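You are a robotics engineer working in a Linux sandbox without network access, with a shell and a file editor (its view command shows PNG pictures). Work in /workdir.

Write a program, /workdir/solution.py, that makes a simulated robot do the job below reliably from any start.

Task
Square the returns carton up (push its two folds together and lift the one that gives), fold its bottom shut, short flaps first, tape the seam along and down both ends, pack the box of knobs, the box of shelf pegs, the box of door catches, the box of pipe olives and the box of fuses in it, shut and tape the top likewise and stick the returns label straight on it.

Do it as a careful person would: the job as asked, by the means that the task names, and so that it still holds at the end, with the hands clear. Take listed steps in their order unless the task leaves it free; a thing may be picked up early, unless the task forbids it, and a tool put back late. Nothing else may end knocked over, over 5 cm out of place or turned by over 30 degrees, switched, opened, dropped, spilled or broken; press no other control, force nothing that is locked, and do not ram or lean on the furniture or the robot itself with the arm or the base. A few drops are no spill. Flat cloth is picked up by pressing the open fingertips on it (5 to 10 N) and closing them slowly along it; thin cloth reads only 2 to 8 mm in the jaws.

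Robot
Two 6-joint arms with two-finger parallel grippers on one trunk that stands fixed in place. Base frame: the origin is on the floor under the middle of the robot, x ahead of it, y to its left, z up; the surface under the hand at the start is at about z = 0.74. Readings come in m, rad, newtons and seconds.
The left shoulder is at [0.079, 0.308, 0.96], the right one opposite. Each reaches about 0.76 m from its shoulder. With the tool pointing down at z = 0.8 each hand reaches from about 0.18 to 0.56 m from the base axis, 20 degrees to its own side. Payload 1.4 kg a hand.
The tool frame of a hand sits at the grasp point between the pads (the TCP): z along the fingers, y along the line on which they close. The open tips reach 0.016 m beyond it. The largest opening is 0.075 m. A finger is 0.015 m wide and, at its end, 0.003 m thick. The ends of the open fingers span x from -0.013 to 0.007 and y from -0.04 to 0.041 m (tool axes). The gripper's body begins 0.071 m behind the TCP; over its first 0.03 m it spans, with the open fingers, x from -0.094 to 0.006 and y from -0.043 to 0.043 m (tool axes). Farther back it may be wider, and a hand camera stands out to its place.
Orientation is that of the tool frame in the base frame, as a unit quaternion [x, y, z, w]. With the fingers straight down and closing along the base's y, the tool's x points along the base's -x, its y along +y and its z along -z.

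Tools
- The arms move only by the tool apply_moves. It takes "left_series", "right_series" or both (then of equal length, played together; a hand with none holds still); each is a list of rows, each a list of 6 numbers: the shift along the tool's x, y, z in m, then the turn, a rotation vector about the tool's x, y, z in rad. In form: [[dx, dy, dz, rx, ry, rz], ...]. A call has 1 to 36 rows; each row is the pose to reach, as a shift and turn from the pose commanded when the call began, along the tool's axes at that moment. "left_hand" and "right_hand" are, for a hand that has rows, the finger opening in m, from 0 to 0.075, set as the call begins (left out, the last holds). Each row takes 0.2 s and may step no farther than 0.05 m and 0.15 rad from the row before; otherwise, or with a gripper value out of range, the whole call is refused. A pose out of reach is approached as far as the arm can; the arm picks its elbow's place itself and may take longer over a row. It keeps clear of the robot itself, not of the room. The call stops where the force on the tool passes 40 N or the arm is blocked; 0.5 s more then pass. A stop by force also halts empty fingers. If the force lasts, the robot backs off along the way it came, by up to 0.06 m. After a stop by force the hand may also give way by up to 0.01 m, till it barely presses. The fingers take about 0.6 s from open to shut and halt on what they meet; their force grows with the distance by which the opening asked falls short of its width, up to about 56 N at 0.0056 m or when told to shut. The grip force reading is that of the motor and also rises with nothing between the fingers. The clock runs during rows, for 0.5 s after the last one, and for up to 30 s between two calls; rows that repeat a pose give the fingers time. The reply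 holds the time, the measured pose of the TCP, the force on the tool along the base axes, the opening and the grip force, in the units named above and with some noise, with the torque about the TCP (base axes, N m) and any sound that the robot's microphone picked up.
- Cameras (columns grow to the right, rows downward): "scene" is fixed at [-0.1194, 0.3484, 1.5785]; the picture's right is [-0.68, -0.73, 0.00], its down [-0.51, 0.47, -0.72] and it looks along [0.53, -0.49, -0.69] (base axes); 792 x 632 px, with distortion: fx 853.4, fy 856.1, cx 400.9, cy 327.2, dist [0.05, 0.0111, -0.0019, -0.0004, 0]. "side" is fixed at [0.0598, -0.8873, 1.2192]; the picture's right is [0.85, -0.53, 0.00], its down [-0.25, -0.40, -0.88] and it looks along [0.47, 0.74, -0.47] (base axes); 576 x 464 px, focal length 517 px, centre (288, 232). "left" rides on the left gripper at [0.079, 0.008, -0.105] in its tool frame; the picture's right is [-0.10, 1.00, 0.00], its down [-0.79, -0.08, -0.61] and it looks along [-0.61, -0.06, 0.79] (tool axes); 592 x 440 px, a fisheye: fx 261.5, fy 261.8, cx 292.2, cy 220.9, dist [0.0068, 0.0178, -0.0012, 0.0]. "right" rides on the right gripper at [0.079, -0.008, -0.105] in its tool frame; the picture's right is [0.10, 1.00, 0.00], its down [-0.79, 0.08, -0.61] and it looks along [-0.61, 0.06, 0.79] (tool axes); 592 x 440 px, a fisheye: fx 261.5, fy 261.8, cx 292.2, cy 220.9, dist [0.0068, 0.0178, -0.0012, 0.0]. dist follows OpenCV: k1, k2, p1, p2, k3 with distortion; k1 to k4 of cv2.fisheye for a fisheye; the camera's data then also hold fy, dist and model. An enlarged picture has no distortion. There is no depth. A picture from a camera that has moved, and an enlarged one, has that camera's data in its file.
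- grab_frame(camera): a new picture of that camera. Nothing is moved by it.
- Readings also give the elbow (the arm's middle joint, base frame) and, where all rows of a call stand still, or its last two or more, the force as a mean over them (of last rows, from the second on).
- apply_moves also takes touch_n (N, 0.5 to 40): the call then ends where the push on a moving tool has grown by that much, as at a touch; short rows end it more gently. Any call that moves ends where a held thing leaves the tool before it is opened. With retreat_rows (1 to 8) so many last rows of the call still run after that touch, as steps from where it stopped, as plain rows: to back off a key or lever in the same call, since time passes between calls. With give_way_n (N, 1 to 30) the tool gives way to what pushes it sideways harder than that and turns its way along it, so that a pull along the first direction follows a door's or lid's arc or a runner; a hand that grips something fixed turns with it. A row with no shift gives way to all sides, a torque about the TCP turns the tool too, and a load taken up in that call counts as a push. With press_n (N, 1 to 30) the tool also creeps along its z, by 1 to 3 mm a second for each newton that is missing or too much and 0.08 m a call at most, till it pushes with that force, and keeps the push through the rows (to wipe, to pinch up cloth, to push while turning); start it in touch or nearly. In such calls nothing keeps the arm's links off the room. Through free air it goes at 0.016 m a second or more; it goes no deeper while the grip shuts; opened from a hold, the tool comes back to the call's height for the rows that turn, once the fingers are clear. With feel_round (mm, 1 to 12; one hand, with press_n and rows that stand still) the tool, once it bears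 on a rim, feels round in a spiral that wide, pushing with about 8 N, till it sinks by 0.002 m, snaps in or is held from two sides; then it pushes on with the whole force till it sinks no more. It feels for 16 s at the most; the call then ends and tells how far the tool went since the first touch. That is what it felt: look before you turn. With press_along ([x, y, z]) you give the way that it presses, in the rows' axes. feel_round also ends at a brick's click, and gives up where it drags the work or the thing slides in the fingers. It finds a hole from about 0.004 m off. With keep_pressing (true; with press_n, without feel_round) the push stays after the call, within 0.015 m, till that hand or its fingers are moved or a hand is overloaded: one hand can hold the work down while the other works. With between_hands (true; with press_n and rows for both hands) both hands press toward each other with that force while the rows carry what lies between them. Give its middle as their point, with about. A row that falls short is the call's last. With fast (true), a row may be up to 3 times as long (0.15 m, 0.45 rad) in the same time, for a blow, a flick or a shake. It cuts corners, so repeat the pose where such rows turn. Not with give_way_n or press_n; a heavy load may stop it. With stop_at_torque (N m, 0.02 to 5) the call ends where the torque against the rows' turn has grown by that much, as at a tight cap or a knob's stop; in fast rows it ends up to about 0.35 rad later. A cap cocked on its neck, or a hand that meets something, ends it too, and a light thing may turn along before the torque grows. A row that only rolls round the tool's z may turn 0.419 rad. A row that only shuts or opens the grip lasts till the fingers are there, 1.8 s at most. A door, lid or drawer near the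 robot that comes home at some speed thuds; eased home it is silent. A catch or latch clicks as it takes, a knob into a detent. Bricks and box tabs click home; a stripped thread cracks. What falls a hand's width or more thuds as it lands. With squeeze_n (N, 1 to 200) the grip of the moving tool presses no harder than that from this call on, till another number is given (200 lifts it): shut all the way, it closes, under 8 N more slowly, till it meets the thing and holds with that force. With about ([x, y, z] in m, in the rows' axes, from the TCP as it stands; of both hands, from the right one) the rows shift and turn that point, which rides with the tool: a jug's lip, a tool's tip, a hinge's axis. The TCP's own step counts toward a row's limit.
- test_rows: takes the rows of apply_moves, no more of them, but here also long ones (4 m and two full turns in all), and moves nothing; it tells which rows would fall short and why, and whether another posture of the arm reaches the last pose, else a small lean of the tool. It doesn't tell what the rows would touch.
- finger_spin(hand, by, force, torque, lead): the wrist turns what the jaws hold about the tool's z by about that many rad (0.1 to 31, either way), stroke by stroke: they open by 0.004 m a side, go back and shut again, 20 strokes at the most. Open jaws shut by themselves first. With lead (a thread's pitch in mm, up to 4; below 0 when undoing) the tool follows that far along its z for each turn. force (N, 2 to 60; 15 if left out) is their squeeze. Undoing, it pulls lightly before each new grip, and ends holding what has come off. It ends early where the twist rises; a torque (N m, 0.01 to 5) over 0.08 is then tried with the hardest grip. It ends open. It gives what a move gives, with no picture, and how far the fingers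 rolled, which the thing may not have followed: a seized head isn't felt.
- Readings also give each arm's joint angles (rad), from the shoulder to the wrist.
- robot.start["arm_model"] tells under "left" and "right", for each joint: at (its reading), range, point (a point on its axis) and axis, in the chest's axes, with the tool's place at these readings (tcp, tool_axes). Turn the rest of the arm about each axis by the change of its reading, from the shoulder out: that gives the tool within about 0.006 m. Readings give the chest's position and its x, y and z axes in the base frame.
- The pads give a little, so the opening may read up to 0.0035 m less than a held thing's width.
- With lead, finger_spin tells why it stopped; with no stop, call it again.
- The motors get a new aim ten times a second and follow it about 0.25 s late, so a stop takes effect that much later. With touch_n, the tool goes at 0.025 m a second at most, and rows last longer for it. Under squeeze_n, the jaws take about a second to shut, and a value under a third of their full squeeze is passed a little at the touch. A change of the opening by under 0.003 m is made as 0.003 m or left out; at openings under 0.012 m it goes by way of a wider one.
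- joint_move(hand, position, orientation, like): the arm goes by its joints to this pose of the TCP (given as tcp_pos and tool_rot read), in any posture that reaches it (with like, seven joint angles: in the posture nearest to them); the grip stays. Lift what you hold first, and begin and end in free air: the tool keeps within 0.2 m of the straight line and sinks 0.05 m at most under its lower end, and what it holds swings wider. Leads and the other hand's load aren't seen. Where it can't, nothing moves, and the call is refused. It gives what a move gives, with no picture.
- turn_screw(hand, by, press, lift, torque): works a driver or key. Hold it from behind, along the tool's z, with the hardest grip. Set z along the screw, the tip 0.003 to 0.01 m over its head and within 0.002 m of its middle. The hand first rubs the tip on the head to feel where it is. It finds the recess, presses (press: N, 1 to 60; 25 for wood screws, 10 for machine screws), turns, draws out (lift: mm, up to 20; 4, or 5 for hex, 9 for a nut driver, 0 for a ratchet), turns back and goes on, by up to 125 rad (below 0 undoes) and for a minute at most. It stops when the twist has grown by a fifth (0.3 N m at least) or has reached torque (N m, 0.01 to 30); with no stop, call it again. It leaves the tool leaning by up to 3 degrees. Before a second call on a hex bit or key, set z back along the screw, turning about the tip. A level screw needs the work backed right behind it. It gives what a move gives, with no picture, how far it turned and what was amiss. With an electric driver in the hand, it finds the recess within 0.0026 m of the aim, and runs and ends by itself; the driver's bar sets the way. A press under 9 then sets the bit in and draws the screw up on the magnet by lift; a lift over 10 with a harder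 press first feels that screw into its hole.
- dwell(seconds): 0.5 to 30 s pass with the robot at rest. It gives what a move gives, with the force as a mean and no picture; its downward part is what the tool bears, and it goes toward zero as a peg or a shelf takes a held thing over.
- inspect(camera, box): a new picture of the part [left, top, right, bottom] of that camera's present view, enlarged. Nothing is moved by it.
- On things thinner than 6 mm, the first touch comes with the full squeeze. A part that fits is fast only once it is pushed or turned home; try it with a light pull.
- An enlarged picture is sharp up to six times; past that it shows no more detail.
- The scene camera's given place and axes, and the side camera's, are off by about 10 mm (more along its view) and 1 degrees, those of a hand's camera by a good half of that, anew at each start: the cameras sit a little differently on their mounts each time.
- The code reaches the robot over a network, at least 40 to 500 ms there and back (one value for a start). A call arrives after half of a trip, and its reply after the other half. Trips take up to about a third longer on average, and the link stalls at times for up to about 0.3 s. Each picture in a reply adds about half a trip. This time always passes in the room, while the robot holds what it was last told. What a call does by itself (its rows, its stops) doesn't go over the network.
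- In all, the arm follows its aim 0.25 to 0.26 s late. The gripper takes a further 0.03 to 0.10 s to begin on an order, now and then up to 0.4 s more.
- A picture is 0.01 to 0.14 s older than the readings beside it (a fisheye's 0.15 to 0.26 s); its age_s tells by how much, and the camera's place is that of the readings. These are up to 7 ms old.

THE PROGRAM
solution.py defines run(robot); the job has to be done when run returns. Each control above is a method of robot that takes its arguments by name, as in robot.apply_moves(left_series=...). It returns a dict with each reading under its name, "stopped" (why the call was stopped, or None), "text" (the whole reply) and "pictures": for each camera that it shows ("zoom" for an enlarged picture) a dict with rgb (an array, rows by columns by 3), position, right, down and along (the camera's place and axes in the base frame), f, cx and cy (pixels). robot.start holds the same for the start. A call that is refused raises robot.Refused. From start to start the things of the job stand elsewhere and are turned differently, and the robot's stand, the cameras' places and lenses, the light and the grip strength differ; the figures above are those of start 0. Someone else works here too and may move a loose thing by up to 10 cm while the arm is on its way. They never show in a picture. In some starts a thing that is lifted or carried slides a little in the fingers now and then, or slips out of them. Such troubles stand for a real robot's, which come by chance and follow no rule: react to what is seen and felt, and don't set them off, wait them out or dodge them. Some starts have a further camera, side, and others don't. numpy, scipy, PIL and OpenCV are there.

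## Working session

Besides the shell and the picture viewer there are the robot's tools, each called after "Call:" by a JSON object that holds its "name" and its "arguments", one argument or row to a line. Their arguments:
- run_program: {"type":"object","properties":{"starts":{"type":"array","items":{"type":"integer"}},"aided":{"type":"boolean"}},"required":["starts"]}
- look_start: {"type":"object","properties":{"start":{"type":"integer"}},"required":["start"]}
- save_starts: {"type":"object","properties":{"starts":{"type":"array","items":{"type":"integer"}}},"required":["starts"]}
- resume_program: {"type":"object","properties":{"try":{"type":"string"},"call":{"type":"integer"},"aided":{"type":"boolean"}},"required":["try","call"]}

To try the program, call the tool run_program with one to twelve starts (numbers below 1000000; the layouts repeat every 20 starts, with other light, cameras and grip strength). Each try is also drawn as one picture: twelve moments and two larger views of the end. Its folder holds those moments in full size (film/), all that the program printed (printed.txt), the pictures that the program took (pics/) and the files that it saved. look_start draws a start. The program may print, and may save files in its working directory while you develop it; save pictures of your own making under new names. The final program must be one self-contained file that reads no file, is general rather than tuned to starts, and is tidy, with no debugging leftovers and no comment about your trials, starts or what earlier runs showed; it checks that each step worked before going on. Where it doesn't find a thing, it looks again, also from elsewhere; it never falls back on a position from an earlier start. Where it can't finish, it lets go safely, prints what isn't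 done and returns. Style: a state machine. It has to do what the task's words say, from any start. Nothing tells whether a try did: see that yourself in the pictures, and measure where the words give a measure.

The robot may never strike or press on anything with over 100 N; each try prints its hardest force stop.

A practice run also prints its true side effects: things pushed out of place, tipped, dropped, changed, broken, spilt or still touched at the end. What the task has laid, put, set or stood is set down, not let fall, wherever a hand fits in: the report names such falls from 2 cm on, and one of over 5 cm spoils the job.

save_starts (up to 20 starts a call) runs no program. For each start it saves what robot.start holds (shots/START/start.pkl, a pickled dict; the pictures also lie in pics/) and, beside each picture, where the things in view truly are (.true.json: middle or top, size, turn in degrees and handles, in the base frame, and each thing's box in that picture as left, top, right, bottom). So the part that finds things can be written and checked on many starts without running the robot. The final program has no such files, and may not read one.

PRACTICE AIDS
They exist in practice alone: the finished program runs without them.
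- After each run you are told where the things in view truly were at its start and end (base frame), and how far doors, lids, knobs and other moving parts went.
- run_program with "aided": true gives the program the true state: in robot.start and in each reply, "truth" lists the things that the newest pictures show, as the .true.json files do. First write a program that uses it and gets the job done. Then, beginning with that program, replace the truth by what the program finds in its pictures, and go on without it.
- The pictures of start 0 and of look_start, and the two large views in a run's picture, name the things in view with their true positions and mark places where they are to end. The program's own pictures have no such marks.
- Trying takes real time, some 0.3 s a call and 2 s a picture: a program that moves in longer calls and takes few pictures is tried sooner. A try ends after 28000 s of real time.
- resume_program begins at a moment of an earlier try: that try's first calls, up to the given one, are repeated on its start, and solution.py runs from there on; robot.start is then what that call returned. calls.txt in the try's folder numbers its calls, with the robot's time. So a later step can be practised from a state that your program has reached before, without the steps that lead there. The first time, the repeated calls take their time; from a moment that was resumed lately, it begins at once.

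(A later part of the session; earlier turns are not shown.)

```bash
cd /workdir; cat src/k_tape.py
```

```text
# ----------------------------------------------------------------------------
# Taping. The right hand draws the gun over the carton from its +x end to its -x end, the handle leading,
# while the left hand holds the flaps and the carton down.
# ----------------------------------------------------------------------------
AT_END, LANDING, ON_TOP, DOWN_THE_END = END + ROLLER, END - 0.015, LID + ROLLER, LID - 0.052
HOLDING, STEADYING, BRACED = vec(2, 0, -15), vec(0, -2.5, -13), vec(-2, -1.5, -14)


def handle_grip(place, lean, side, cant=0.0):
    """The tool in the gun's frame, leaning toward the roller and canted round the handle.
    Its camera is on the roller's side, or (-1) on the other."""
    R = rot(X, cant) @ axes(vec(np.sin(lean), 0, -np.cos(lean)), x=times(side, X))
    return pose(vec(place, HANDLE[1], 0.008 * np.abs(cant) - 0.002), R)


def side_grip(lean, cant):
    """The same, canted so far that the lower fingertip is on the table under the handle."""
    R = handle_grip(0, lean, 1, cant)[..., :3, :3]
    tip = vec(FROM_THE_SIDE, HANDLE[1] + 0.005 * np.sign(cant), -GUN_HEIGHT)
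    return pose(tip + times(np.sign(R[..., 2, 1]) * (SIDE_OPENING / 2 + 0.003), R[..., 1]) - R @ TIP, R)


HANDLE_OPENING, SIDE_OPENING, FROM_THE_SIDE, HANGING = 0.054, 0.046, -0.2, 0.2
WORKING_GRIP = handle_grip(-0.19, rad(22), 1)
ANY_TURN = rad(np.arange(-180, 180, 15))


def gun_at(carton, x, z, tilt):
    """The gun with its roller at a place in the plane of the seam, its handle raised by some angle (degrees)."""
    ahead = vec(np.cos(rad(tilt)), 0, -np.sin(rad(tilt)))
    side = vec(np.sin(rad(tilt)), 0, np.cos(rad(tilt)))
    return carton.T @ pose(vec(x, 0, z), columns(ahead, side, np.cross(ahead, side)))


def gun_way(first, last):
    """Places, tilts and pushes of the gun: up the first end, along the top, over the edge, down the other end,
    the cut, and away."""
    x = vec(AT_END, AT_END, 0.075, 0, ROLLER - END, -END, -AT_END - 0.012, -AT_END, -AT_END, -AT_END - 0.03)
    z = vec(DOWN_THE_END, LID, *[ON_TOP] * 3, ON_TOP + 0.008, ON_TOP, *[DOWN_THE_END] * 3)
    tilt = vec(first, first, first - 20, (first + last) / 2 - 10, last + 10, last, last, last, 60, 55)
    return x, z, tilt, vec((-6, -6, 0, 0, 0, 0, 0, 6, 5, 0), 0, (0, 0, -7, -7, -7, 0, 0, 0, 0, 0))


class Taping(Folding):
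    def rate_handle(self, poses):
        """How well the right hand can come down on the lying gun in each of some poses."""
        return self.rate("right", chained(over(poses, 0.07), poses), HANDLE_OPENING, ("table", GUN), gripped=self.room["table"])

    def free_for_gun(self, ways):
        """For each row of places, whether the gun can go through them; it may be touching something now."""
        gun = self.things[GUN]
        room = self.room_at(gun, np.concatenate([gun.T[None], ways.reshape(-1, 4, 4)]), [GUN])
        return room[1:].reshape(ways.shape[:2]).min(1) > min(room[0] - 0.004, 0.004)

    def tow_gun(self, goal):
        """Draws the gun by a fingertip, so that its handle comes nearer to a goal."""
        gun, arm = self.things[GUN], self.arms["right"]
        hub, way = at(gun.T, gun.crown), at(goal, HANDLE) - at(gun.T, HANDLE)
        aside, far, turn, lean = (v[:, 0] for v in choices(rad(np.arange(-90, 91, 30)), (0.04, 0.07, 0.1), rad([-20, 0, 20]),
                                                           rad(np.arange(0, 66, 5))))
        ahead = heading(yaw_of(way) + aside)
        start, pull = tip_at(hub - gun.boss * ahead, aimed(yaw_of(hub - SHOULDER["right"]) + turn, lean)), times(far, ahead)
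        poses = np.stack([raised(start, 0.035), start, shifted(start, pull)], 1)
        room = self.rate("right", poses, but=[GUN])
        free = self.free_for_gun(shifted(gun.T, times(vec(0.5, 1), pull[:, None])))
        score = 1 - norm(way - pull) + 2 * np.minimum(room, 0.012) - 0.01 * lean + 5 * self.whim(len(room))
        k = best(np.where(free & (room > 0.002), score, -1), "reach the gun")
        note("  tow", pull[k].round(3), deg(lean[k]), room[k].round(3))  # DEV
        self.approach("right", poses[k], 0)
        if not self.confirm(GUN, "right"):
            raise Moved("the tape gun isn't where it was thought to be")
        _, start, end = shifted(poses[k], at(self.things[GUN].T, gun.crown) - hub)
        self.move({"right": raised(start, 0.015)})
        self.settle("right")
        self.move({"right": raised(start, -0.004)}, speed=0.04)
        self.move({"right": Path(chained(start, start, end), times(vec(0, 3, 3), ahead[k]) - 4 * Z)}, speed=0.05, hold=1)
        self.move({"right": raised(arm.now, vec(0, 0.05))})
        self.enter(GUN, self.things[GUN].placed(shifted(self.things[GUN].T, pull[k])))
        self.confirm(GUN, "right")

    def shift_gun(self, places, worth):
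        """Takes the gun to the best of some places, or part of the way there: close over the table, or,
        if only a canted hand reaches it, along the table in a grip too light to roll it. Where no grip
        will do, it is towed."""
        def way(place, share):
            return between(gun.T @ pose(HANDLE), place @ pose(HANDLE), share) @ pose(-HANDLE)

        gun, arm, shares, stages = self.things[GUN], self.arms["right"], vec(1, 0.65, 0.35), vec(0.25, 0.5, 0.75)
        keep = np.argsort(-worth)[:150]
        goal = places[keep[0]] if len(keep) else self.taken_from.get(GUN, gun.T)
        places, worth = way(places[keep, None], shares).reshape(-1, 4, 4), (worth[keep, None] - 0.1 * (1 - shares)).ravel()
        free = self.free_for_gun(way(places[:, None], np.append(stages, 1)))
        places, worth = places[free], worth[free]
        place, lean, side, cant = choices((-0.195, -0.235, -0.275), rad([-34, -22, -10, 0, 10, 22, 34, 46]), (1, -1),
                                          rad([0, -12, -28, -42, -54, 12, 28, 42]))
        grips = handle_grip(place, lean, side, cant)
        balls = arm.balls(arm.linkage.inverse(gun.T @ grips[:, 0])[0], HANDLE_OPENING)
        picks = np.minimum(self.rate_handle(gun.T @ grips), 0.011 + gaps_of(balls, gun.bounds()[1:], gripped=gun.bounds()))
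        ease = 1.5 * np.minimum(picks, 0.016) + (0.2 * place - 0.04 * np.abs(cant) - 0.015 * np.abs(lean))[:, 0]
        ease += self.whim(len(picks)) - 0.03 * self.misses(GUN, grips[:, 0])
        plans = []
        for i in [i for i in np.argsort(-ease) if picks[i] > 0.003 and len(places)]:
            room = np.minimum(self.rate_handle(places[:, None] @ grips[i]),
                              self.rate("right", way(places[:, None], stages) @ grips[i], 0.02, ("table", GUN)))
            score = np.where(room > 0.003, ease[i] + np.minimum(room, 0.014) + worth + 1, -1)
            if score.max() > 0:
                plans.append((score.max(), i, np.argmax(score)))
            if len(plans) == 10:
                break
        if not plans:
            return self.tow_gun(goal)
        _, i, k = max(plans)
        note("  gun to", origin(places[k]).round(3), deg(yaw_of(axis(places[k], 0))).round(), worth[k].round(3), picks[i].round(3), place[i], deg(lean[i]), side[i], deg(cant[i]))  # DEV
        dragged = abs(cant[i, 0]) > rad(20)
        self.grasp("right", GUN, grips[i, 0], HANDLE_OPENING, squeeze=18 if dragged else None)
        gun = self.things[GUN]
        poses = way(places[k], np.linspace(0, 1, 9)) @ grips[i, 0]
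        if dragged:
            arm.weight = 0.0
            self.move({"right": Path(poses, 2 * unit(origin(poses[-1]) - origin(poses[0])), NOWHERE)}, speed=0.06, turn=0.35, hold=1)
        else:
            self.move({"right": raised(poses, 0.012)}, speed=0.08, turn=0.5, hold=1)
        self.leave("right", places[k], HANDLE_OPENING)

    def side_worths(self, places, grips):
        """For each of some places of the gun and each of some side grips, how well the hand can take it and lift it."""
        poses = (places[:, None] @ grips[:, 0]).reshape(-1, 1, 4, 4)
        ways = chained(backed(poses, 0.07), poses, raised(poses, HANGING))
        room = self.rate("right", ways, SIDE_OPENING, ("table", GUN), gripped=self.room["table"])
        return np.where(room > 0.004, np.minimum(room, 0.012) + self.whim(len(room)), -1).reshape(len(places), len(grips))

    def turn_gun(self):
        """Takes the gun's handle from the side, lifts it, rolls the wrist by half a turn and lays it down again.
        Where that can't be done, the gun is shifted toward a place where it can."""
        gun, arm = self.things[GUN], self.arms["right"]
        turned = gun.postures()[not gun.upturned]
        lean, cant = choices(rad([0, 12]), rad([70, 65, -70, -65]))
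        picks, lays = side_grip(lean, cant), side_grip(lean, -cant)
        places, far = self.gun_places(turned, 0.22, ANY_TURN)
        worths = self.side_worths(places, lays) - 0.1 * far[:, None] + 0.03 * np.abs(cant.T) - 0.02 * self.misses(GUN, picks[:, 0])
        score = worths.max(0) + self.side_worths(gun.T[None], picks)[0]
        if score.max() < -0.5:
            spots, _ = self.gun_places(gun, 0.22, ANY_TURN)
            distance, angle = gap(spots @ pose(GUN_MIDDLE), gun.T @ pose(GUN_MIDDLE))
            worth = (worths.max(0) + self.side_worths(spots, picks)).max(1) - 0.1 * distance - 0.01 * angle
            return self.shift_gun(spots[worth > -0.5], worth[worth > -0.5])
        i = np.argmax(score)
        pick, lay, place = picks[i, 0], raised(lays[i, 0], 0.018), places[np.argmax(worths[:, i])]
        note("  turn gun to", origin(place).round(3), deg(yaw_of(axis(place, 0))).round(), deg(lean[i]), deg(cant[i]), score[i].round(3))  # DEV
        self.grasp("right", GUN, pick, SIDE_OPENING, push=1.5 * (axis(gun.T @ pick, 2) - Z))
        self.move({"right": raised(arm.goal, HANGING)})
        self.approach("right", raised(place @ lay, vec(HANGING - 0.018, 0.06)), margin=0.012)
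        self.things[GUN], self.holding["right"] = turned.placed(place), (GUN, lay, 0.024)
        self.check_hold("right")
        self.move({"right": raised(place @ lay, 0.03)})
        self.leave("right", place, OPEN)

    def gun_places(self, gun, reach, turns, also=()):
        """Free places for the gun round the one where it was found, and how far they are from that."""
        line = np.linspace(-reach, reach, 15 if reach > 0.03 else 5)
        dx, dy, turn = choices(line, line, turns)
        middle = self.taken_from.get(GUN, self.things[GUN].T) @ pose(GUN_MIDDLE)
        places = (shifted(middle, vec(dx, dy, 0)) @ pose(R=rot(Z, turn)) @ pose(-GUN_MIDDLE))[:, 0]
        free = self.room_at(gun, places, [GUN], also) > 0.015
        return places[free], (np.hypot(dx, dy) + 0.08 * np.abs(turn))[free, 0]

    def resting_places(self):
        """Places where the gun can be taken and laid down in the working grip."""
        zone = [block(site, LENGTH + 0.3, WIDTH + 0.15, 0.3) for site in (self.bottom_site, self.top_site)]
        places, far = self.gun_places(Gun(), 0.22, rad(np.arange(0, 101, 10)), zone)
        room = self.rate_handle(places[:, None] @ WORKING_GRIP)
        return places[room > 0.008], (np.minimum(room, 0.018) - 0.1 * far)[room > 0.008]

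    def berth(self):
        """The room that the gun needs on its way to the best of those places."""
        gun, (places, worth) = self.things[GUN], self.resting_places()
        way = between(gun.T, places[np.argmax(worth)], vec(0.5, 1)) if len(places) else []
        return [(T, half + 0.02) for place in way for T, half in gun.placed(place).bounds()]

    def take_gun(self):
        for _ in range(9):
            if self.things[GUN].upturned:
                self.turn_gun()
            elif self.rate_handle(self.things[GUN].T @ WORKING_GRIP[None, None])[0] < 0.004:
                self.shift_gun(*self.resting_places())
            else:
                return self.pick("right", GUN, WORKING_GRIP, HANDLE_OPENING)
        raise Trouble("the gun doesn't lie ready to hand")

    def lay_gun(self):
        places, worth = self.resting_places()
        self.put("right", places[best(worth + 1, "lay the gun down")], HANDLE_OPENING)

    def stow_gun(self):
        """Puts the gun back as it was found."""
        for _ in range(9):
            distance, angle = gap(self.things[GUN].T @ pose(GUN_MIDDLE), self.taken_from[GUN] @ pose(GUN_MIDDLE))
            if self.things[GUN].upturned:
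                self.turn_gun()
            elif distance > 0.026 or angle > rad(14):
                places, far = self.gun_places(Gun(), 0.014, rad([-8, -4, 0, 4, 8]))
                self.shift_gun(places, -0.6 * far)
            else:
                return
        raise Trouble("the gun isn't back in its place")

    def plan_taping(self, carton):
        """The gun's tilts at the two ends, and the left hand's holds: across the seam, beside it, and behind the gun.
        The last has to be near the middle, or the gun would spin the carton round it."""
        shut, right, left = carton.folded(range(4), SHUT), self.arms["right"], self.arms["left"]
        gun, in_hand = Gun(), inv(WORKING_GRIP)
        held = np.column_stack([at(in_hand, gun.balls()[:, :3]), gun.balls()[:, 3]])
        first, last = choices((95, 100, 105, 110), (20, 25, 30, 35))
        x, z, tilt, push = gun_way(first[:, 0], last[:, 0])
        poses = gun_at(carton, x, z, tilt) @ WORKING_GRIP
        wrench = (Path(poses, np.tile(along(carton.T, push), (len(poses), 1)), origin(in_hand)).wrench
                  + Path(poses, (gun.weight - right.weight) * Z, at(in_hand, gun.middle)).wrench).reshape(len(poses), -1, 6)
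        room = self.rate("right", poses, 0.02, ["carton", GUN], touched=shut.blocks(), held=held, wrench=wrench)
        k = int(np.argmax(np.minimum(room, 0.015) - 0.0002 * (np.abs(first - 105) + np.abs(last - 30))[:, 0]))
        postures = right.bearing(poses[k], wrench[k])
        (middles, radii), (commanded, _) = (right.linkage.balls(Q, 0.02, held) for Q in postures)

        def hold(poses, width, force, stages, cost, **exempt):
            """The robot keeps the arms apart as they are commanded, which is well ahead of where they press."""
            other = middles[stages].reshape(-1, 3), np.tile(radii, len(middles[stages]))
            wrench = np.append(along(carton.T, force), NOWHERE)
            room = np.minimum(self.rate("left", chained(raised(poses, 0.073), poses), width, ["carton", GUN], other=other, **exempt),
                              self.rate("left", poses, width, list(self.room), wrench=wrench))
            told = left.bearing(poses[:, 0], wrench)[1]
            strain = left.strain(poses[:, 0], told)
            room, fine = np.minimum(room, 0.1 - 0.095 * strain), room > -0.01
            told_other = commanded[stages, :FINGERS.stop].reshape(-1, 3), np.tile(radii[:FINGERS.stop], len(middles[stages]))
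            for Q in (told[fine], left.linkage.inverse(raised(poses[fine, 0], 0.035))[0]):
                P, sizes = left.balls(Q)
                room[fine] = np.minimum(room[fine], off_balls(P[:, :BODY.start], sizes[:BODY.start], *told_other) - 0.023)
            i = int(np.argmax(2 * np.minimum(room, 0.016) - 0.014 * strain - cost[:, 0] + self.whim(len(cost))))
            return room[i], inv(carton.T) @ poses[i, 0]

        x, lean, tip, turn, face = choices((-0.01, -0.03, -0.05, -0.07), rad(np.arange(0, 46, 5)), rad([-8, 0, 8]), rad([-15, 0, 15]), (0, math.pi))
        across = hold(carton.T @ tip_at(vec(x, 0, LID), rot(X, tip) @ aimed(turn, lean, face)), OPEN, 1.2 * HOLDING, slice(3),
                      0.05 * np.abs(x + 0.03) + 0.02 * np.abs(tip) + 0.015 * np.abs(turn), gripped=shut.blocks())
        x, yaw, lean, roll = choices((-0.1, -0.08, -0.06, -0.04, -0.02), rad(np.arange(-130, -19, 10)),
                                     rad(np.arange(30, 73, 7)), rad(np.arange(-180, 180, 30)))
        beside = hold(tip_at(at(carton.T, vec(x, 0.064, LID)), aimed(yaw, lean, roll)), 0, STEADYING, slice(2, 7),
                      0.1 * np.abs(x + 0.04), touched=shut.blocks())
        x, y, yaw, lean, roll = choices((-0.07, -0.05, -0.03), (0.012, 0.03, 0.048), rad(np.arange(-140, -59, 10)),
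                                        rad(np.arange(35, 71, 7)), rad(np.arange(-180, 180, 30)))
        behind = hold(tip_at(at(carton.T, vec(x, y, LID)), aimed(yaw, lean, roll)), 0, BRACED, slice(6, None),
                      0.15 * np.abs(x + 0.03) + 0.4 * y, touched=shut.blocks())
        rooms, holds = zip(across, beside, behind)
        note("  taping", first[k], last[k], room[k].round(3), *(f"| {r:.3f} {at(T, TIP)[:2].round(3)} {axis(T, 2).round(2)}" for r, T in zip(rooms, holds)))  # DEV
        return min(room[k], *rooms), (first[k, 0], last[k, 0]), holds

    def set_for_taping(self):
        """Where the arms have little room for taping the carton, draws it to a place where they have more:
        at its site or, failing that, toward the other one."""
        self.watch()
        for _ in range(2):
            room = self.plan_taping(self.carton)[0]
            if room > (0.008, 0.004)[self.tries[self.state] % 2] and gap(self.carton.T, self.set_at(self.site).T)[0] < 0.05:
                return
            plans, other = [], self.bottom_site if self.site is self.top_site else self.top_site
            for site in between(self.site, other, vec(0, 0.5, 1)):
                for k, (x, turn) in enumerate(((0.004, 1), (0.014, 4), (-0.01, -1), (0.025, 6))):
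                    goal = self.set_at(nudged(site, vec(x, -0.004, 0, 0, 0, rad(turn))))
                    plans.append((self.plan_taping(goal)[0] - 0.001 * k, goal))
                most, goal = max(plans, key=lambda plan: plan[0])
                if max(most, room) > -0.003:
                    break
            if most < min(room + 0.003, 0.01):
                return
            self.draw_to(goal)

    def hold_flaps(self, hold):
        """Presses both long flaps down with the open left hand, then narrows it to the seam."""
        self.travel({"left": raised(self.carton.T @ hold, 0.072)}, {"left": OPEN}, margin=0.015)
        self.confirm_carton(["left"])
        T, push = self.carton.T @ hold, along(self.carton.T, HOLDING)
        self.move({"left": raised(T, 0.066)})
        self.settle("left")
        self.move({"left": Path(raised(T, vec(0.045, 0.02, 0)), times(vec(0.13, 0.67, 1.2), push))}, speed=0.06)
        if self.off_course("left")[2] > 0.018:
            raise Trouble("the flaps haven't gone down")
        self.eyes.expect(self.carton.folded(range(4), SHUT), carton_doubt(0.006, 0.04, 0.03, dict.fromkeys(LONG, 0.05)))
        self.watch(["left"])
        aside = abs(at(inv(self.carton.T) @ self.arms["left"].now, TIP)[1])
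        note("  hold aside", round(aside, 4))  # DEV
        if aside > 0.016:
            raise Trouble("the left hand has slid off the seam")
        self.move({"left": Path(T, push)}, grip={"left": 0.028 + 1.6 * aside}, hold=3)
        self.eyes.expect(self.carton.folded(range(4), SHUT), carton_doubt(0.004, 0.03, 0.02))

    def gauge_gun(self):
        """Looks at the gun in the hand, for where its roller is."""
        name, grip, width = self.holding["right"]
        tool = self.arms["right"].now
        gun = HeldGun(tool, grip)
        views = self.views(corners(gun.bounds()), ["right"])
        for view in views:
            view.screen = view.screen[:-len(self.arms["right"].held)]
        fit = self.eyes.refine(gun, views, vec(0.003, 0.001, 0.003, 0.01, 0.05, 0.01), self.screens(), 0, starts=(30, 4, 1))
        self.show("gauge", views, fit)  # DEV
        note("  roller in hand off by", (1000 * at(inv(gun.T), origin(fit.thing.T))).round(1))  # DEV
        if fit.share < 0.25:
            raise Slipped("the gun has slipped in the hand")
        if fit.share > 0.4:
            self.holding["right"] = name, inv(fit.thing.T) @ tool, width

    def roller(self):
        """Where the gun's roller is, in the carton's frame."""
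        p = origin(inv(self.carton.T) @ self.arms["right"].now @ inv(self.holding["right"][1]))
        note("    roller", (1000 * p).round(), self.heard.count("rip"), "snap" in self.heard)  # DEV
        return p

    def draw(self, x, z, tilt, push=NOWHERE, speed=0.04, lead=NOWHERE, brace=None, hold=0):
        """Takes the roller through some places with some push, and has the left hand change its own to brace."""
        grip = self.holding["right"][1]
        poses = shifted(gun_at(self.carton, np.atleast_1d(x), z, np.asarray(tilt, float)) @ grip, along(self.carton.T, lead))
        paths = {"right": Path(poses, along(self.carton.T, push), origin(inv(grip)))}
        if brace is not None:
            paths["left"] = Path(self.arms["left"].goal, along(self.carton.T, brace))
        self.move(paths, speed, 0.45, hold=hold)
        self.check_hold("right")

    def roll_end(self, end, start, stop, tilt, brace):
        """Rolls up or down an end of the carton; again, if the roller slips over the edge or too little tape
        is heard to come off. Gives the roller's distance along the carton."""
        for attempt, force in enumerate((6, 6.5, 7)):
            self.heard = []
            self.draw(end * (AT_END + 0.012), start, tilt, speed=0.06)
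            self.settle("right")
            self.draw(end * (AT_END - 0.006), start, tilt)
            x, lead = self.roller()[0], NOWHERE
            for share in (0.5, 1):
                self.draw(x, start, tilt, -end * share * force * X, 0.08, lead, brace)
                there = self.roller()
                lead = -min(2 * max(there[2] - start, 0), 0.025) * Z
                if abs(there[0] - x) > 0.02:
                    start -= 0.005 * (start > stop)
                    break
            else:
                self.draw(x, stop, tilt, -end * force * X, lead=lead * (start < stop), hold=1)
                there = self.roller()
                if abs(there[0] - x) < 0.02 and (self.heard.count("rip") >= 2 or attempt):
                    return x
            clear = there[2] + 0.012 * (there[2] > LID)
            self.draw(vec(there[0], end * (AT_END + 0.012)), clear, tilt, speed=0.08)
            self.eyes.loosen(carton_doubt(0.005, 0.05))
            self.watch(["left"])
        raise Trouble("the roller doesn't stay on the carton's end")

    def roll_top(self, start, places, z, tilts, lead=NOWHERE):
        """Presses the roller on the seam, rolls it from place to place, steering by where it has got to,
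        and eases off."""
        self.draw(start, z, np.interp(start, *tilts), vec(-1.5, 0, -8), 0.08, lead * Y, hold=1)
        for x in places:
            self.draw(x, z, np.interp(x, *tilts), -7.5 * Z, 0.05, lead)
            there = self.roller()
            lead = np.clip(lead + (vec(x, 0, 0) - there) * (0.8, 0.6, 0), -0.02, 0.02)
            if abs(there[0] - x) > 0.045 or abs(there[1]) > 0.03 or there[2] < z - 0.025:
                raise Trouble("the roller has left the seam")
        self.draw(there[0], z, np.interp(x, *tilts), -1.5 * Z, 0.08)
        return lead

    def start_strip(self, first, on_top):
        """Tapes up the first end and over the edge. Gives the roller's height on the top, and its lead there."""
        self.gauge_gun()
        self.watch()
        x = self.roll_end(1, DOWN_THE_END, LID - 0.012, first, HOLDING + 0.5 * X)
        self.draw(x, self.roller()[2], first, speed=0.08, brace=HOLDING - X)
        self.heard = []
        self.draw(vec(x + 0.004, x, LANDING), vec(LID, LID + 0.026, LID + 0.022), first - vec(0, 5, 10), speed=0.06)
        self.settle("right")
        self.draw(LANDING, ON_TOP - 0.006, first - 10)
        z = min(self.roller()[2], ON_TOP - 0.002)
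        lead = self.roll_top(LANDING, (0.085, 0.062), z, on_top)
        if "rip" not in self.heard:
            raise Trouble("no tape comes off on the seam")
        return z, lead

    def tape(self):
        """One strip: up the first end, along the seam, down the other end, and the cut."""
        self.set_for_taping()
        self.take_gun()
        score, (first, last), (across, beside, behind) = self.plan_taping(self.carton)
        best(np.array([score + 0.006]), "tape the carton where it stands")
        xs, zs, tilts, _ = gun_way(first, last)
        self.approach("right", gun_at(self.carton, xs[:3] + vec(0.035, 0, 0), zs[:3], tilts[:3]) @ WORKING_GRIP, margin=0.018)
        self.check_hold("right")
        unheld, on_top = self.carton, (xs[4:0:-1], tilts[4:0:-1])
        try:
            self.hold_flaps(across)
            z, lead = self.start_strip(first, on_top)
        except Trouble:
            self.eyes.expect(unheld.placed(self.carton.T), carton_doubt(0.004, 0.03))
            raise
        self.shift_hold(beside)
        self.roll_top(self.roller()[0] + 0.005, (0.025, -0.015, -0.055, -0.085, -0.1, xs[4]), z, on_top, lead)
        self.draw(xs[5:7], z + vec(0.008, 0), last, speed=0.06)
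        self.shift_hold(behind)
        x = self.roll_end(-1, z - 0.023, DOWN_THE_END, last, BRACED)
        self.cut(x)
        self.taped = self.state
        self.draw(x - vec(0, 0.03), DOWN_THE_END, 55, speed=0.08, brace=STEADYING)
        self.lift_left()
        self.travel({"left": PARKED["left"]})
        self.draw(x - 0.035, LID + 0.04, 55, speed=0.12)
        self.lay_gun()

    def lift_left(self):
        """Lifts the left hand off the carton and draws it back a little, away from the other arm."""
        T = self.arms["left"].now
        self.move({"left": chained(T, raised(T, 0.02), shifted(T, 0.055 * Z - (0.04, 0.04, 0) * axis(T, 2)))}, speed=0.12)

    def shift_hold(self, hold):
        """Takes the left hand off the carton and presses it down elsewhere with a fingertip."""
        self.lift_left()
        self.travel({"left": raised(self.carton.T @ hold, 0.035)}, {"left": 0}, margin=0.012)
        self.eyes.loosen(carton_doubt(0.004, 0.04, flaps=dict.fromkeys(LONG, 0.06)))
        self.watch(["left"])
        away, push = np.sign(at(hold, TIP)[0] - self.roller()[0]) * X, along(self.carton.T, STEADYING)
        outward = (0.066 - at(hold, TIP)[1]) * Y
        for aside in (NOWHERE, 0.012 * away, outward, outward - 0.014 * away, 0.025 * away):
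            T = self.carton.T @ shifted(hold, aside)
            with contextlib.suppress(Crowded):
                return self.move({"left": Path(chained(raised(T, 0.02), T, T), times(vec(0, 0, 1), push))}, speed=0.08, tested=True)
        raise Trouble("the left hand finds no room on the carton")

    def cut(self, x):
        """Tilts the gun against the end till its blade is heard to part the tape."""
        self.heard = []
        for tilt, force in ((45, 4), (56, 5), (66, 6), (75, 6)):
            there = self.roller()[0]
            if "snap" in self.heard:
                return
            if there > x + 0.03:
                raise Trouble("the roller has slipped off the carton's end")
            self.draw(there, DOWN_THE_END, tilt, force * X, speed=0.05)

    def taped_share(self, line, hand, normal):
        """How much of a line on the carton shows tape: it has another colour than the card beside it, or a glare."""
        P = at(self.carton.T, line[:, None, None] + times([(-0.01, -0.014, -0.037, -0.046), (0.01, 0.014, 0.037, 0.046)], Y) + 0.002 * normal)
        self.face(hand, P[::4, 0, 0], along(self.carton.T, normal), 0.7)
        view = self.eyes.take(hand)
        tones, seen = view.sample(P, self.carton.blocks())
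        more = tones[:, :, :2].mean(2) - tones[:, :, 2:].mean(2)
        more[..., 0] = 0.5 * np.maximum(more[..., 0], 0)
        seen = seen.all(2)
        shown = (norm(more) * seen).sum(1) > 0.06 * seen.sum(1)
        note("  tape", "".join("?" if not s.any() else str(int(np.clip(30 * m[s].mean(), 0, 9))) for m, s in zip(norm(more), seen)))  # DEV
        im = view.rgb.copy(); [cv2.circle(im, tuple(p.round().astype(int).tolist()), 1, (0, 255, 0), -1) for p in view.project(P[::3]).reshape(-1, 2)]; cv2.imwrite(f"see/{self.calls():04d}_tape.jpg", im[:, :, ::-1])  # DEV
        return shown[seen.any(1)].mean() if seen.any() else 0.0

    def check_tape(self):
        self.stand_back()
        self.eyes.loosen(carton_doubt(0.006, 0.05, flaps=dict.fromkeys(LONG, 0.04)))
        self.watch()
        if self.least(LONG) < 70:
            return False
        self.eyes.carton = self.carton.folded(range(4), SHUT)
        down = LID - np.arange(0.006, 0.034, 0.003)
        return (self.taped_share(vec(np.arange(0.006 - END, END - 0.005, 0.004), 0, LID), "right", Z) > 0.92
                and self.taped_share(vec(END, 0, down), "right", X) > 0.75
                and self.taped_share(vec(-END, 0, down), "left", -X) > 0.75)
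```

```bash
cd /workdir; cat src/g_bench.py; cat tmp/e_turn2.py
```

```text
# ----------------------------------------------------------------------------
# What all steps share: looking, making way, picking up and putting down.
# ----------------------------------------------------------------------------
SURE = 0.66


class Moved(Trouble):
    """A thing is not where it was when the step was planned."""


def best(score, why, least=0.0):
    """The index of the best of some choices, if that is good enough."""
    k = int(np.argmax(score))
    note(f"  plan {why}: {score[k]:.4f} ({int((score > least).sum())} of {len(score)})")  # DEV
    if score[k] < least:
        raise Trouble(f"the arms can't {why}")
    return k


def hovering(T, by=0.06):
    """A tool drawn off its work, half up and half back."""
    return shifted(T, times(by, unit(Z - axis(T, 2))))


def over(T, by):
    """The same, but in the plane of the jaws."""
    up = Z - times(axis(T, 1) @ Z, axis(T, 1))
    return shifted(T, times(by, unit(up - axis(T, 2))))


def gazes(target, distances):
    """Tool poses from which a hand's camera has a point in plain sight, beside the fingers."""
    azimuth, height, roll, far = choices(rad(np.arange(0, 360, 20)), rad([28, 42, 56, 70, 84]),
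                                         rad(np.arange(0, 360, 30)), distances)
    ray = aimed(azimuth, math.pi / 2 - height, roll)
    return pose(target - times(far, ray[..., 2]), ray @ rot(X, rad(-22))) @ inv(HAND_CAMERA)


def downward(Q, poses):
    """The worth of looking from above."""
    return 3 * along(poses @ HAND_CAMERA, rot(X, rad(22))[:, 2]) @ -Z


class Bench(Motion):
    """The robot at its bench, and what it knows of the things there."""

    def __init__(self, robot):
        super().__init__(robot)
        self.things = {}
        self.holding = {}
        self.taken_from = {}
        self.missed = []

    @property
    def carton(self):
        return self.eyes.carton

    def whim(self, shape):
        """A little chance for the scores of some choices, so that a step that failed is tried another way."""
        tries = self.tries[self.state]
        return 0.002 * min(tries, 3) * np.random.default_rng(tries).random(shape)

    def misses(self, name, grips):
        """How often a thing has been missed with a grip much like each of some."""
        return sum(np.all(np.less(gap(grips, grip), [[0.015], [0.3]]), 0) for missed, grip in self.missed if missed == name)

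    def enter(self, name, thing):
        """Notes where a thing lies."""
        self.things[name] = thing
        self.room[name] = thing.bounds()

    def screens(self, *but):
        """What may hide a thing from a camera."""
        return self.blocks((*FIXTURES, "card", "unseen", *but))

    def swept(self, hand, poses, width=0.0):
        """The balls of an arm in all of some poses."""
        middles, radii = self.arms[hand].balls(self.arms[hand].linkage.inverse(poses.reshape(-1, 4, 4))[0], width)
        return middles.reshape(-1, 3), np.tile(radii, len(middles))

    def vantage(self, hand, target, other, distances=(0.3, 0.38, 0.46), worth=None, solid=()):
        """A pose near the present one from which to look at a point, clear of the other arm's balls.
        Where there is none, the hand's parking pose."""
        arm = self.arms[hand]
        poses = gazes(target, distances)
        room = self.rate(hand, poses, arm.width, solid=solid, held=arm.held, other=other and (other[0], other[1] + 0.012))
        poses, room = poses[room > 0.01, 0], room[room > 0.01]
        if not len(poses):
            return PARKED[hand]
        Q = arm.linkage.inverse(poses)[0]
        score = 60 * np.minimum(room, 0.03) - 0.5 * joint_distance(Q, arm.joints) + 0.8 * axis(poses, 2) @ -Z
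        score += 3 * np.minimum(SIDE[hand] * (origin(poses)[:, 1] - target[1]), 0.2)
        return poses[np.argmax(score + (worth(Q, poses) if worth else 0))]

    def approach(self, hand, poses, width=None, margin=0.025, sweep=()):
        """Takes a hand to the first of some poses. Before that, the other arm gets out of the way of all
        of them, and of the blocks that the work will sweep through."""
        arm, idle, poses = self.arms[hand], self.arms[OTHER[hand]], poses.reshape(-1, 4, 4)
        widest, sweep = max(arm.width, width or 0), [(T, half + 0.02) for T, half in sweep]
        way = self.way(hand, poses[0], widest, None, margin / 2)
        middles, radii = self.swept(hand, poses if way is None else chained(arm.linkage.forward(way[::-3]), poses), widest)
        if gaps_of(idle.balls(), [*self.blocks(FIXTURES), *sweep], other=(middles, radii + 0.024)) < 0.01:
            aside = self.vantage(idle.hand, origin(self.carton.T), (middles, radii + 0.018), solid=sweep)
            blocked = self.ways({idle.hand: aside}, {idle.hand: idle.width}, margin) is None
            self.travel(PARKED if blocked else {idle.hand: aside})
        self.travel({hand: poses[0]}, None if width is None else {hand: width}, margin)

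    def retreat(self, hands):
        """Draws some hands off their work, each the way that is the freest and keeps off the other arm."""
        paths = {}
        for arm in map(self.arms.get, hands):
            T, other = arm.goal, self.arms[OTHER[arm.hand]]
            home, away = (unit(way * (1, 1, 0)) for way in (SHOULDER[arm.hand] - origin(T), origin(T) - origin(other.goal)))
            ways = chained(hovering(T), backed(T, 0.05), raised(T, 0.06), shifted(T, 0.04 * (Z + [home, away])), raised(T, 0.02))
            apart = off_balls(*arm.balls(arm.linkage.inverse(ways)[0]), *other.balls())
            score = np.minimum(self.rate(arm.hand, ways[:, None], arm.width, held=arm.held), 0.02) + 0.5 * np.minimum(apart, 0.035)
            paths[arm.hand] = ways[np.argmax(score)]
        if paths:
            self.move(paths, speed=0.12)

    def make_way(self, hand, blocks):
        """Parks an arm if it is in one of some blocks."""
        if gaps_of(self.arms[hand].balls(), blocks) < 0:
            self.travel({hand: PARKED[hand]})

    def face(self, hand, points, normal, least):
        """Takes a hand's camera to where it sees some points of a surface, near enough to its normal (a cosine)."""
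        def worth(Q, poses):
            eyes = origin(poses @ HAND_CAMERA)
            return 10 * (np.minimum(unit(eyes - middle) @ normal, least) - screened(eyes[:, None], points, self.carton.blocks()).mean(1))

        middle = points.mean(0)
        self.travel({hand: self.vantage(hand, middle, self.arms[OTHER[hand]].balls(), (0.22, 0.28, 0.36), worth)})

    def stand_back(self, hands=HANDS):
        """Takes hands to where they see the carton."""
        def worth(Q, poses):
            """The arm is not to hide the carton from the scene camera."""
            middles, radii = self.arms[hand].balls(Q)
            return 300 * self.whim(len(Q)) - 2.5 * behind(origin(self.eyes.fixed["scene"].T), points, middles, radii).mean(-1)

        target, points, goals = origin(self.carton.T), corners(self.carton.blocks()[1::3] + self.carton.blocks()[::3]), {}
        for hand in hands:
            other = OTHER[hand]
            balls = self.swept(other, goals[other], OPEN) if other in goals else self.arms[other].balls()
            goals[hand] = self.vantage(hand, target, balls, worth=worth)
        self.travel(goals)

    def views(self, P, hands=HANDS):
        """New views of some points, from the fixed cameras and from the hands that face them."""
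        views = [self.eyes.take(name, P) for name in self.eyes.fixed]
        for arm in map(self.arms.get, hands):
            rays = unit(at(inv(arm.linkage.camera(arm.joints)), P))
            if np.mean((rays[:, 2] > 0.55) & (rays[:, 1] < 0.3)) > 0.15:
                views.append(self.eyes.take(arm.hand))
        return views

    def shapes(self):
        """The shapes that the carton may have come to."""
        return [self.carton]

    def watch(self, hands=HANDS, sure=0.68):
        """Looks at the carton. Where too little of its outline is as expected, searches for it, also in other shapes.
        Either way up it has much the same outline, so both are tried while it is being turned over."""
        views, others = self.views(corners(self.carton.blocks()), hands), self.screens("carton")
        fit = self.eyes.fit(views, others)
        self.show("watch", views, fit)  # DEV
        if fit.share < sure:
            views = [self.eyes.take(name) for name in self.eyes.fixed] + [view for view in views if view.camera in HANDS]
            fit = self.seek(views, others, self.shapes(), fit)
        if self.state is State.TURN and abs(axis(fit.thing.T, 2)[2]) > 0.9:
            fit = self.rival(views, others, fit, fit.thing.placed(fit.thing.T @ pose(R=rot(X, math.pi))).grounded())
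        fit = self.unfold(views, others, fit)
        if fit.share < 0.5 or fit.count < 40:
            raise Trouble("the carton isn't seen")
        self.eyes.believe(fit)
        for view, T in zip(views, fit.cameras):
            view.T = T
        self.views_seen = views

    def seek(self, views, others, shapes, fit):
        """The best fit of the carton in any of some shapes, anywhere near."""
        known = self.eyes.carton, self.eyes.cov.copy()
        for shape, reach, turn in [(shape, *how) for how in ((0.14, 36), (0.2, 88)) for shape in shapes]:
            if turn > 36 and fit.share > 0.65:
                break
            tilt = 0.08 if np.abs(Z @ shape.T[:3, :3]).max() < 0.99 else 0.004
            loose = carton_doubt(0.01, 0.06, 0.1, dict.fromkeys(range(4), 0.15), height=0.003 + 0.1 * tilt, tilt=tilt)
            for guess in search(views[-3:], shape, reach, rad(np.arange(-turn, turn + 1, 4)), 3):
                self.eyes.expect(guess, loose)
                trial = self.eyes.fit(views, others, starts=(16, 4))
                if trial.evidence > fit.evidence + 10:
                    fit, known = trial, (guess, self.eyes.cov.copy())
            if fit.share > 0.85:
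                break
        self.eyes.carton, self.eyes.cov = known
        self.show("seek", views, fit)  # DEV
        return fit

    def unfold(self, views, others, fit):
        """A better fit, where one of the upper flaps stands otherwise than it was thought to."""
        met, carton = np.concatenate(fit.met), fit.thing
        for side in range(4):
            own = met[fit.part == 3 * side + 1]
            if len(own) < 6 or np.mean(own > 0.3) > 0.7:
                continue
            angles = rad(np.arange(-20, 116 if self.state > State.STAND else 32, 4))
            scores = [sum(evidence(Outline(view, carton.folded([side], angle), others).met(1.5)) for view in views)
                      for angle in angles]
            carton = carton.folded([side], angles[int(np.argmax(scores))])
        if max(abs(angle - fit.thing.flaps[key]) for key, angle in carton.flaps.items()) < rad(6):
            return fit
        return self.rival(views, others, fit, carton)

    def rival(self, views, others, fit, carton):
        """The better of a fit and that of the carton in another shape."""
        known = self.eyes.carton, self.eyes.cov.copy()
        self.eyes.expect(carton, carton_doubt(0.004, 0.03, 0.03, dict.fromkeys(range(4), 0.06), height=0.002))
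        trial = self.eyes.fit(views, others, starts=(8, 1))
        self.show("rival", views, trial)  # DEV
        if trial.evidence > fit.evidence + 5:
            return trial
        self.eyes.carton, self.eyes.cov = known
        return fit

    def confirm_carton(self, hands=HANDS):
        """Looks at the carton once more before touching it."""
        before = self.carton.T
        self.eyes.loosen(carton_doubt(0.003, 0.015, 0.005))
        self.watch(hands)
        distance, angle = gap(before, self.carton.T)
        if distance > 0.02 or angle > 0.15:
            raise Moved("the carton has moved")

    def find(self, name):
        """Searches the table for a thing, from one place after another."""
        thing, hunch, likely = self.things[name], None, None
        middle = at(thing.T, thing.heart)
        self.room.pop(name, None)
        for reach, offset in ((0.15, NOWHERE), (0.2, 0.05 * X), (0.2, -0.05 * X), (0.7, 0.15 * Y), (0.7, -0.15 * Y), (0.7, 0.1 * X)):
            target = at(hunch.T, hunch.heart) if hunch else middle + offset
            hand = "left" if target[1] > -0.1 else "right"
            self.make_way(OTHER[hand], [block(pose(target + 0.2 * Z), 0.2, 0.2, 0.4)])
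            self.travel({hand: self.vantage(hand, target, self.arms[OTHER[hand]].balls(), (0.24, 0.3, 0.38), downward)})
            views = [self.eyes.take(camera) for camera in (*self.eyes.fixed, hand)]
            spans = [np.clip(middle[i] + vec(-reach, reach), *limits) for i, limits in enumerate(self.table)]
            found, merit = self.eyes.locate(thing.postures(), views, *spans, self.screens())
            self.show("find " + name, views, self.eyes.last)  # DEV
            again = found and hunch and gap(found.T, hunch.T)[0] < 0.012
            if merit > SURE and (again or np.array_equal(found.size, thing.postures()[0].size)):
                return self.enter(name, found)
            hunch, likely = (None, found) if again else (found, likely)
        self.enter(name, likely or thing)
        if not likely:
            raise Trouble(f"the {name} can't be found")

    def confirm(self, name, hand):
        """Looks at a thing from close by, before it is touched or after it has been put down."""
        thing = self.things[name]
        views = self.views(corners(thing.bounds()), [hand])
        fit = self.eyes.refine(thing, views, doubt(0.005, 0.1, 0.003), self.screens(name), starts=(30, 4, 1))
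        self.show("confirm " + name, views, fit)  # DEV
        if fit.merit > 0.58:
            self.enter(name, fit.thing.placed(level(fit.thing.T, origin(thing.T)[2])))
        else:
            self.find(name)
        distance, angle = gap(thing.T, self.things[name].T)
        return distance < 0.02 and angle < 0.3

    def grasp(self, hand, name, grip, opening, skew=0.0, squeeze=None, push=NOWHERE):
        """Grips a thing with the tool at a pose in the thing's frame; a skewed grip turns it into line.
        A push keeps a fingertip that slides in on the table."""
        def place():
            return self.things[name].T @ pose(R=rot(Z, skew)) @ grip

        self.approach(hand, chained(over(place(), 0.07), place()), opening)
        arm = self.arms[hand]
        if not self.confirm(name, hand) or arm.linkage.inverse(over(place(), vec(0.04, 0)))[1].min() < 0:
            raise Moved(f"the {name} isn't where it was thought to be")
        thing = self.things[name]
        self.taken_from.setdefault(name, thing.T)
        self.missed.append((name, grip))
        if gap(arm.goal, over(place(), 0.07))[0] > 0.03:
            self.travel({hand: over(place(), 0.07)})
        self.move({hand: over(place(), 0.04)})
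        self.settle(hand)
        self.move({hand: Path(over(place(), vec(0.027, 0)), push)}, speed=0.07)
        self.settle(hand)
        off = self.off_course(hand)
        if off[2] > 0.008 or abs(off @ axis(arm.goal, 1)) > 0.01 or norm(off) > 0.016:
            arm.relax()
            self.move({hand: over(place(), 0.05)})
            raise Trouble(f"the {hand} hand doesn't get down round the {name}")
        self.grip({hand: 0}, squeeze_n=squeeze or thing.squeeze)
        across, size = np.abs(axis(grip, 1)), 2 * thing.bounds()[0][1]
        if arm.width > across @ size + 0.002:
            self.move({hand: raised(arm.goal, 0.003)}, hold=4)
        if not size[np.argmax(across)] - 0.008 < arm.width < across @ size + 0.008:
            self.grip({hand: opening})
            raise Trouble(f"the {hand} hand has missed the {name}")
        self.missed.pop()
        off, jaws = self.off_course(hand), axis(arm.goal, 1)
        grip, balls = shifted(grip, along(inv(thing.T), off - (off @ jaws) * jaws)), thing.balls()
        arm.take(thing.weight, at(inv(grip), thing.middle), np.column_stack([at(inv(grip), balls[:, :3]), balls[:, 3]]))
        self.holding[hand] = name, grip, arm.width
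        del self.room[name]

    def pick(self, hand, name, grip, opening, skew=0.0):
        self.grasp(hand, name, grip, opening, skew)
        self.move({hand: over(self.arms[hand].goal, 0.05)})
        self.check_hold(hand)

    def check_hold(self, hand):
        name, _, width = self.holding[hand]
        if self.arms[hand].width < width - self.things[name].play:
            raise Slipped(f"the {name} has slipped in the {hand} hand")

    def release(self, hand, place, opening):
        """Opens the hand where the thing that it holds has come to rest."""
        name = self.holding.pop(hand)[0]
        self.arms[hand].let_go()
        self.grip({hand: opening})
        self.enter(name, self.things[name].placed(place))

    def put(self, hand, place, opening):
        """Carries what a hand holds to a place on the table and leaves it there."""
        T = place @ self.holding[hand][1]
        self.approach(hand, chained(over(T, 0.05), T), margin=0.018)
        self.check_hold(hand)
        self.move({hand: chained(raised(T, 0.02), raised(T, 0.008))})
        self.leave(hand, place, opening)

    def leave(self, hand, place, opening):
        name, grip, _ = self.holding[hand]
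        self.move({hand: raised(place @ grip, -0.003)}, speed=0.04)
        self.release(hand, place, opening)
        self.move({hand: over(place @ grip, vec(0.03, 0.07))}, speed=0.15, hold=1)
        self.confirm(name, hand)

    def room_at(self, thing, places, but=(), also=()):
        """How far a thing would be from everything else at some places; below zero also where it overhangs."""
        P = at(places[:, None], spread(thing.placed(pose()).bounds()))
        foot, (low, high) = P[:, -25:, :2], np.transpose(self.table)
        room = np.minimum(foot - low, high - foot).min((1, 2)) - 0.005
        on = room > 0
        room[on] = off_blocks(P[on], [*self.blocks((*FIXTURES, *but)), *also]).min(1)
        return room
def turn_test(self):
    self.survey()
    self.bottom_site, self.top_site = self.choose_site(BOTTOM_SITES, 0.16), self.choose_site(TOP_SITES, 0.1)
    self.state = State.STOW
    self.taken_from[GUN] = self.things[GUN].T
    def attempt(step, done):
        for k in range(5):
            if done(): return
            try: step()
            except self.mishaps as t:
                note("!!! TROUBLE", t, __import__("traceback").format_exc()[-200:] if not isinstance(t, Trouble) else ""); self.tries[self.state] += 1; self.back_off()
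    for rounds in range(2):
        note("#### to upturned")
        attempt(self.turn_gun, lambda: self.things[GUN].upturned)
        self.checkpoint()
        g = self.things[GUN]
        self.things[GUN] = Gun().placed(shifted(g.T, vec(0.03, 0.05, 0)))
        self.tries[self.state] = rounds
        note("#### find")
        try: self.find(GUN)
        except self.mishaps as t: note("!!! find", t); self.enter(GUN, g)
        note("#### back", self.things[GUN].upturned)
        attempt(self.turn_gun, lambda: not self.things[GUN].upturned)
        self.checkpoint()
    note("#### stow")
    self.stow_gun()
    self.checkpoint()
if dev_start() >= 600: EXPERIMENT = turn_test
else: STOP = ("BOTTOM_TAPE",)
```

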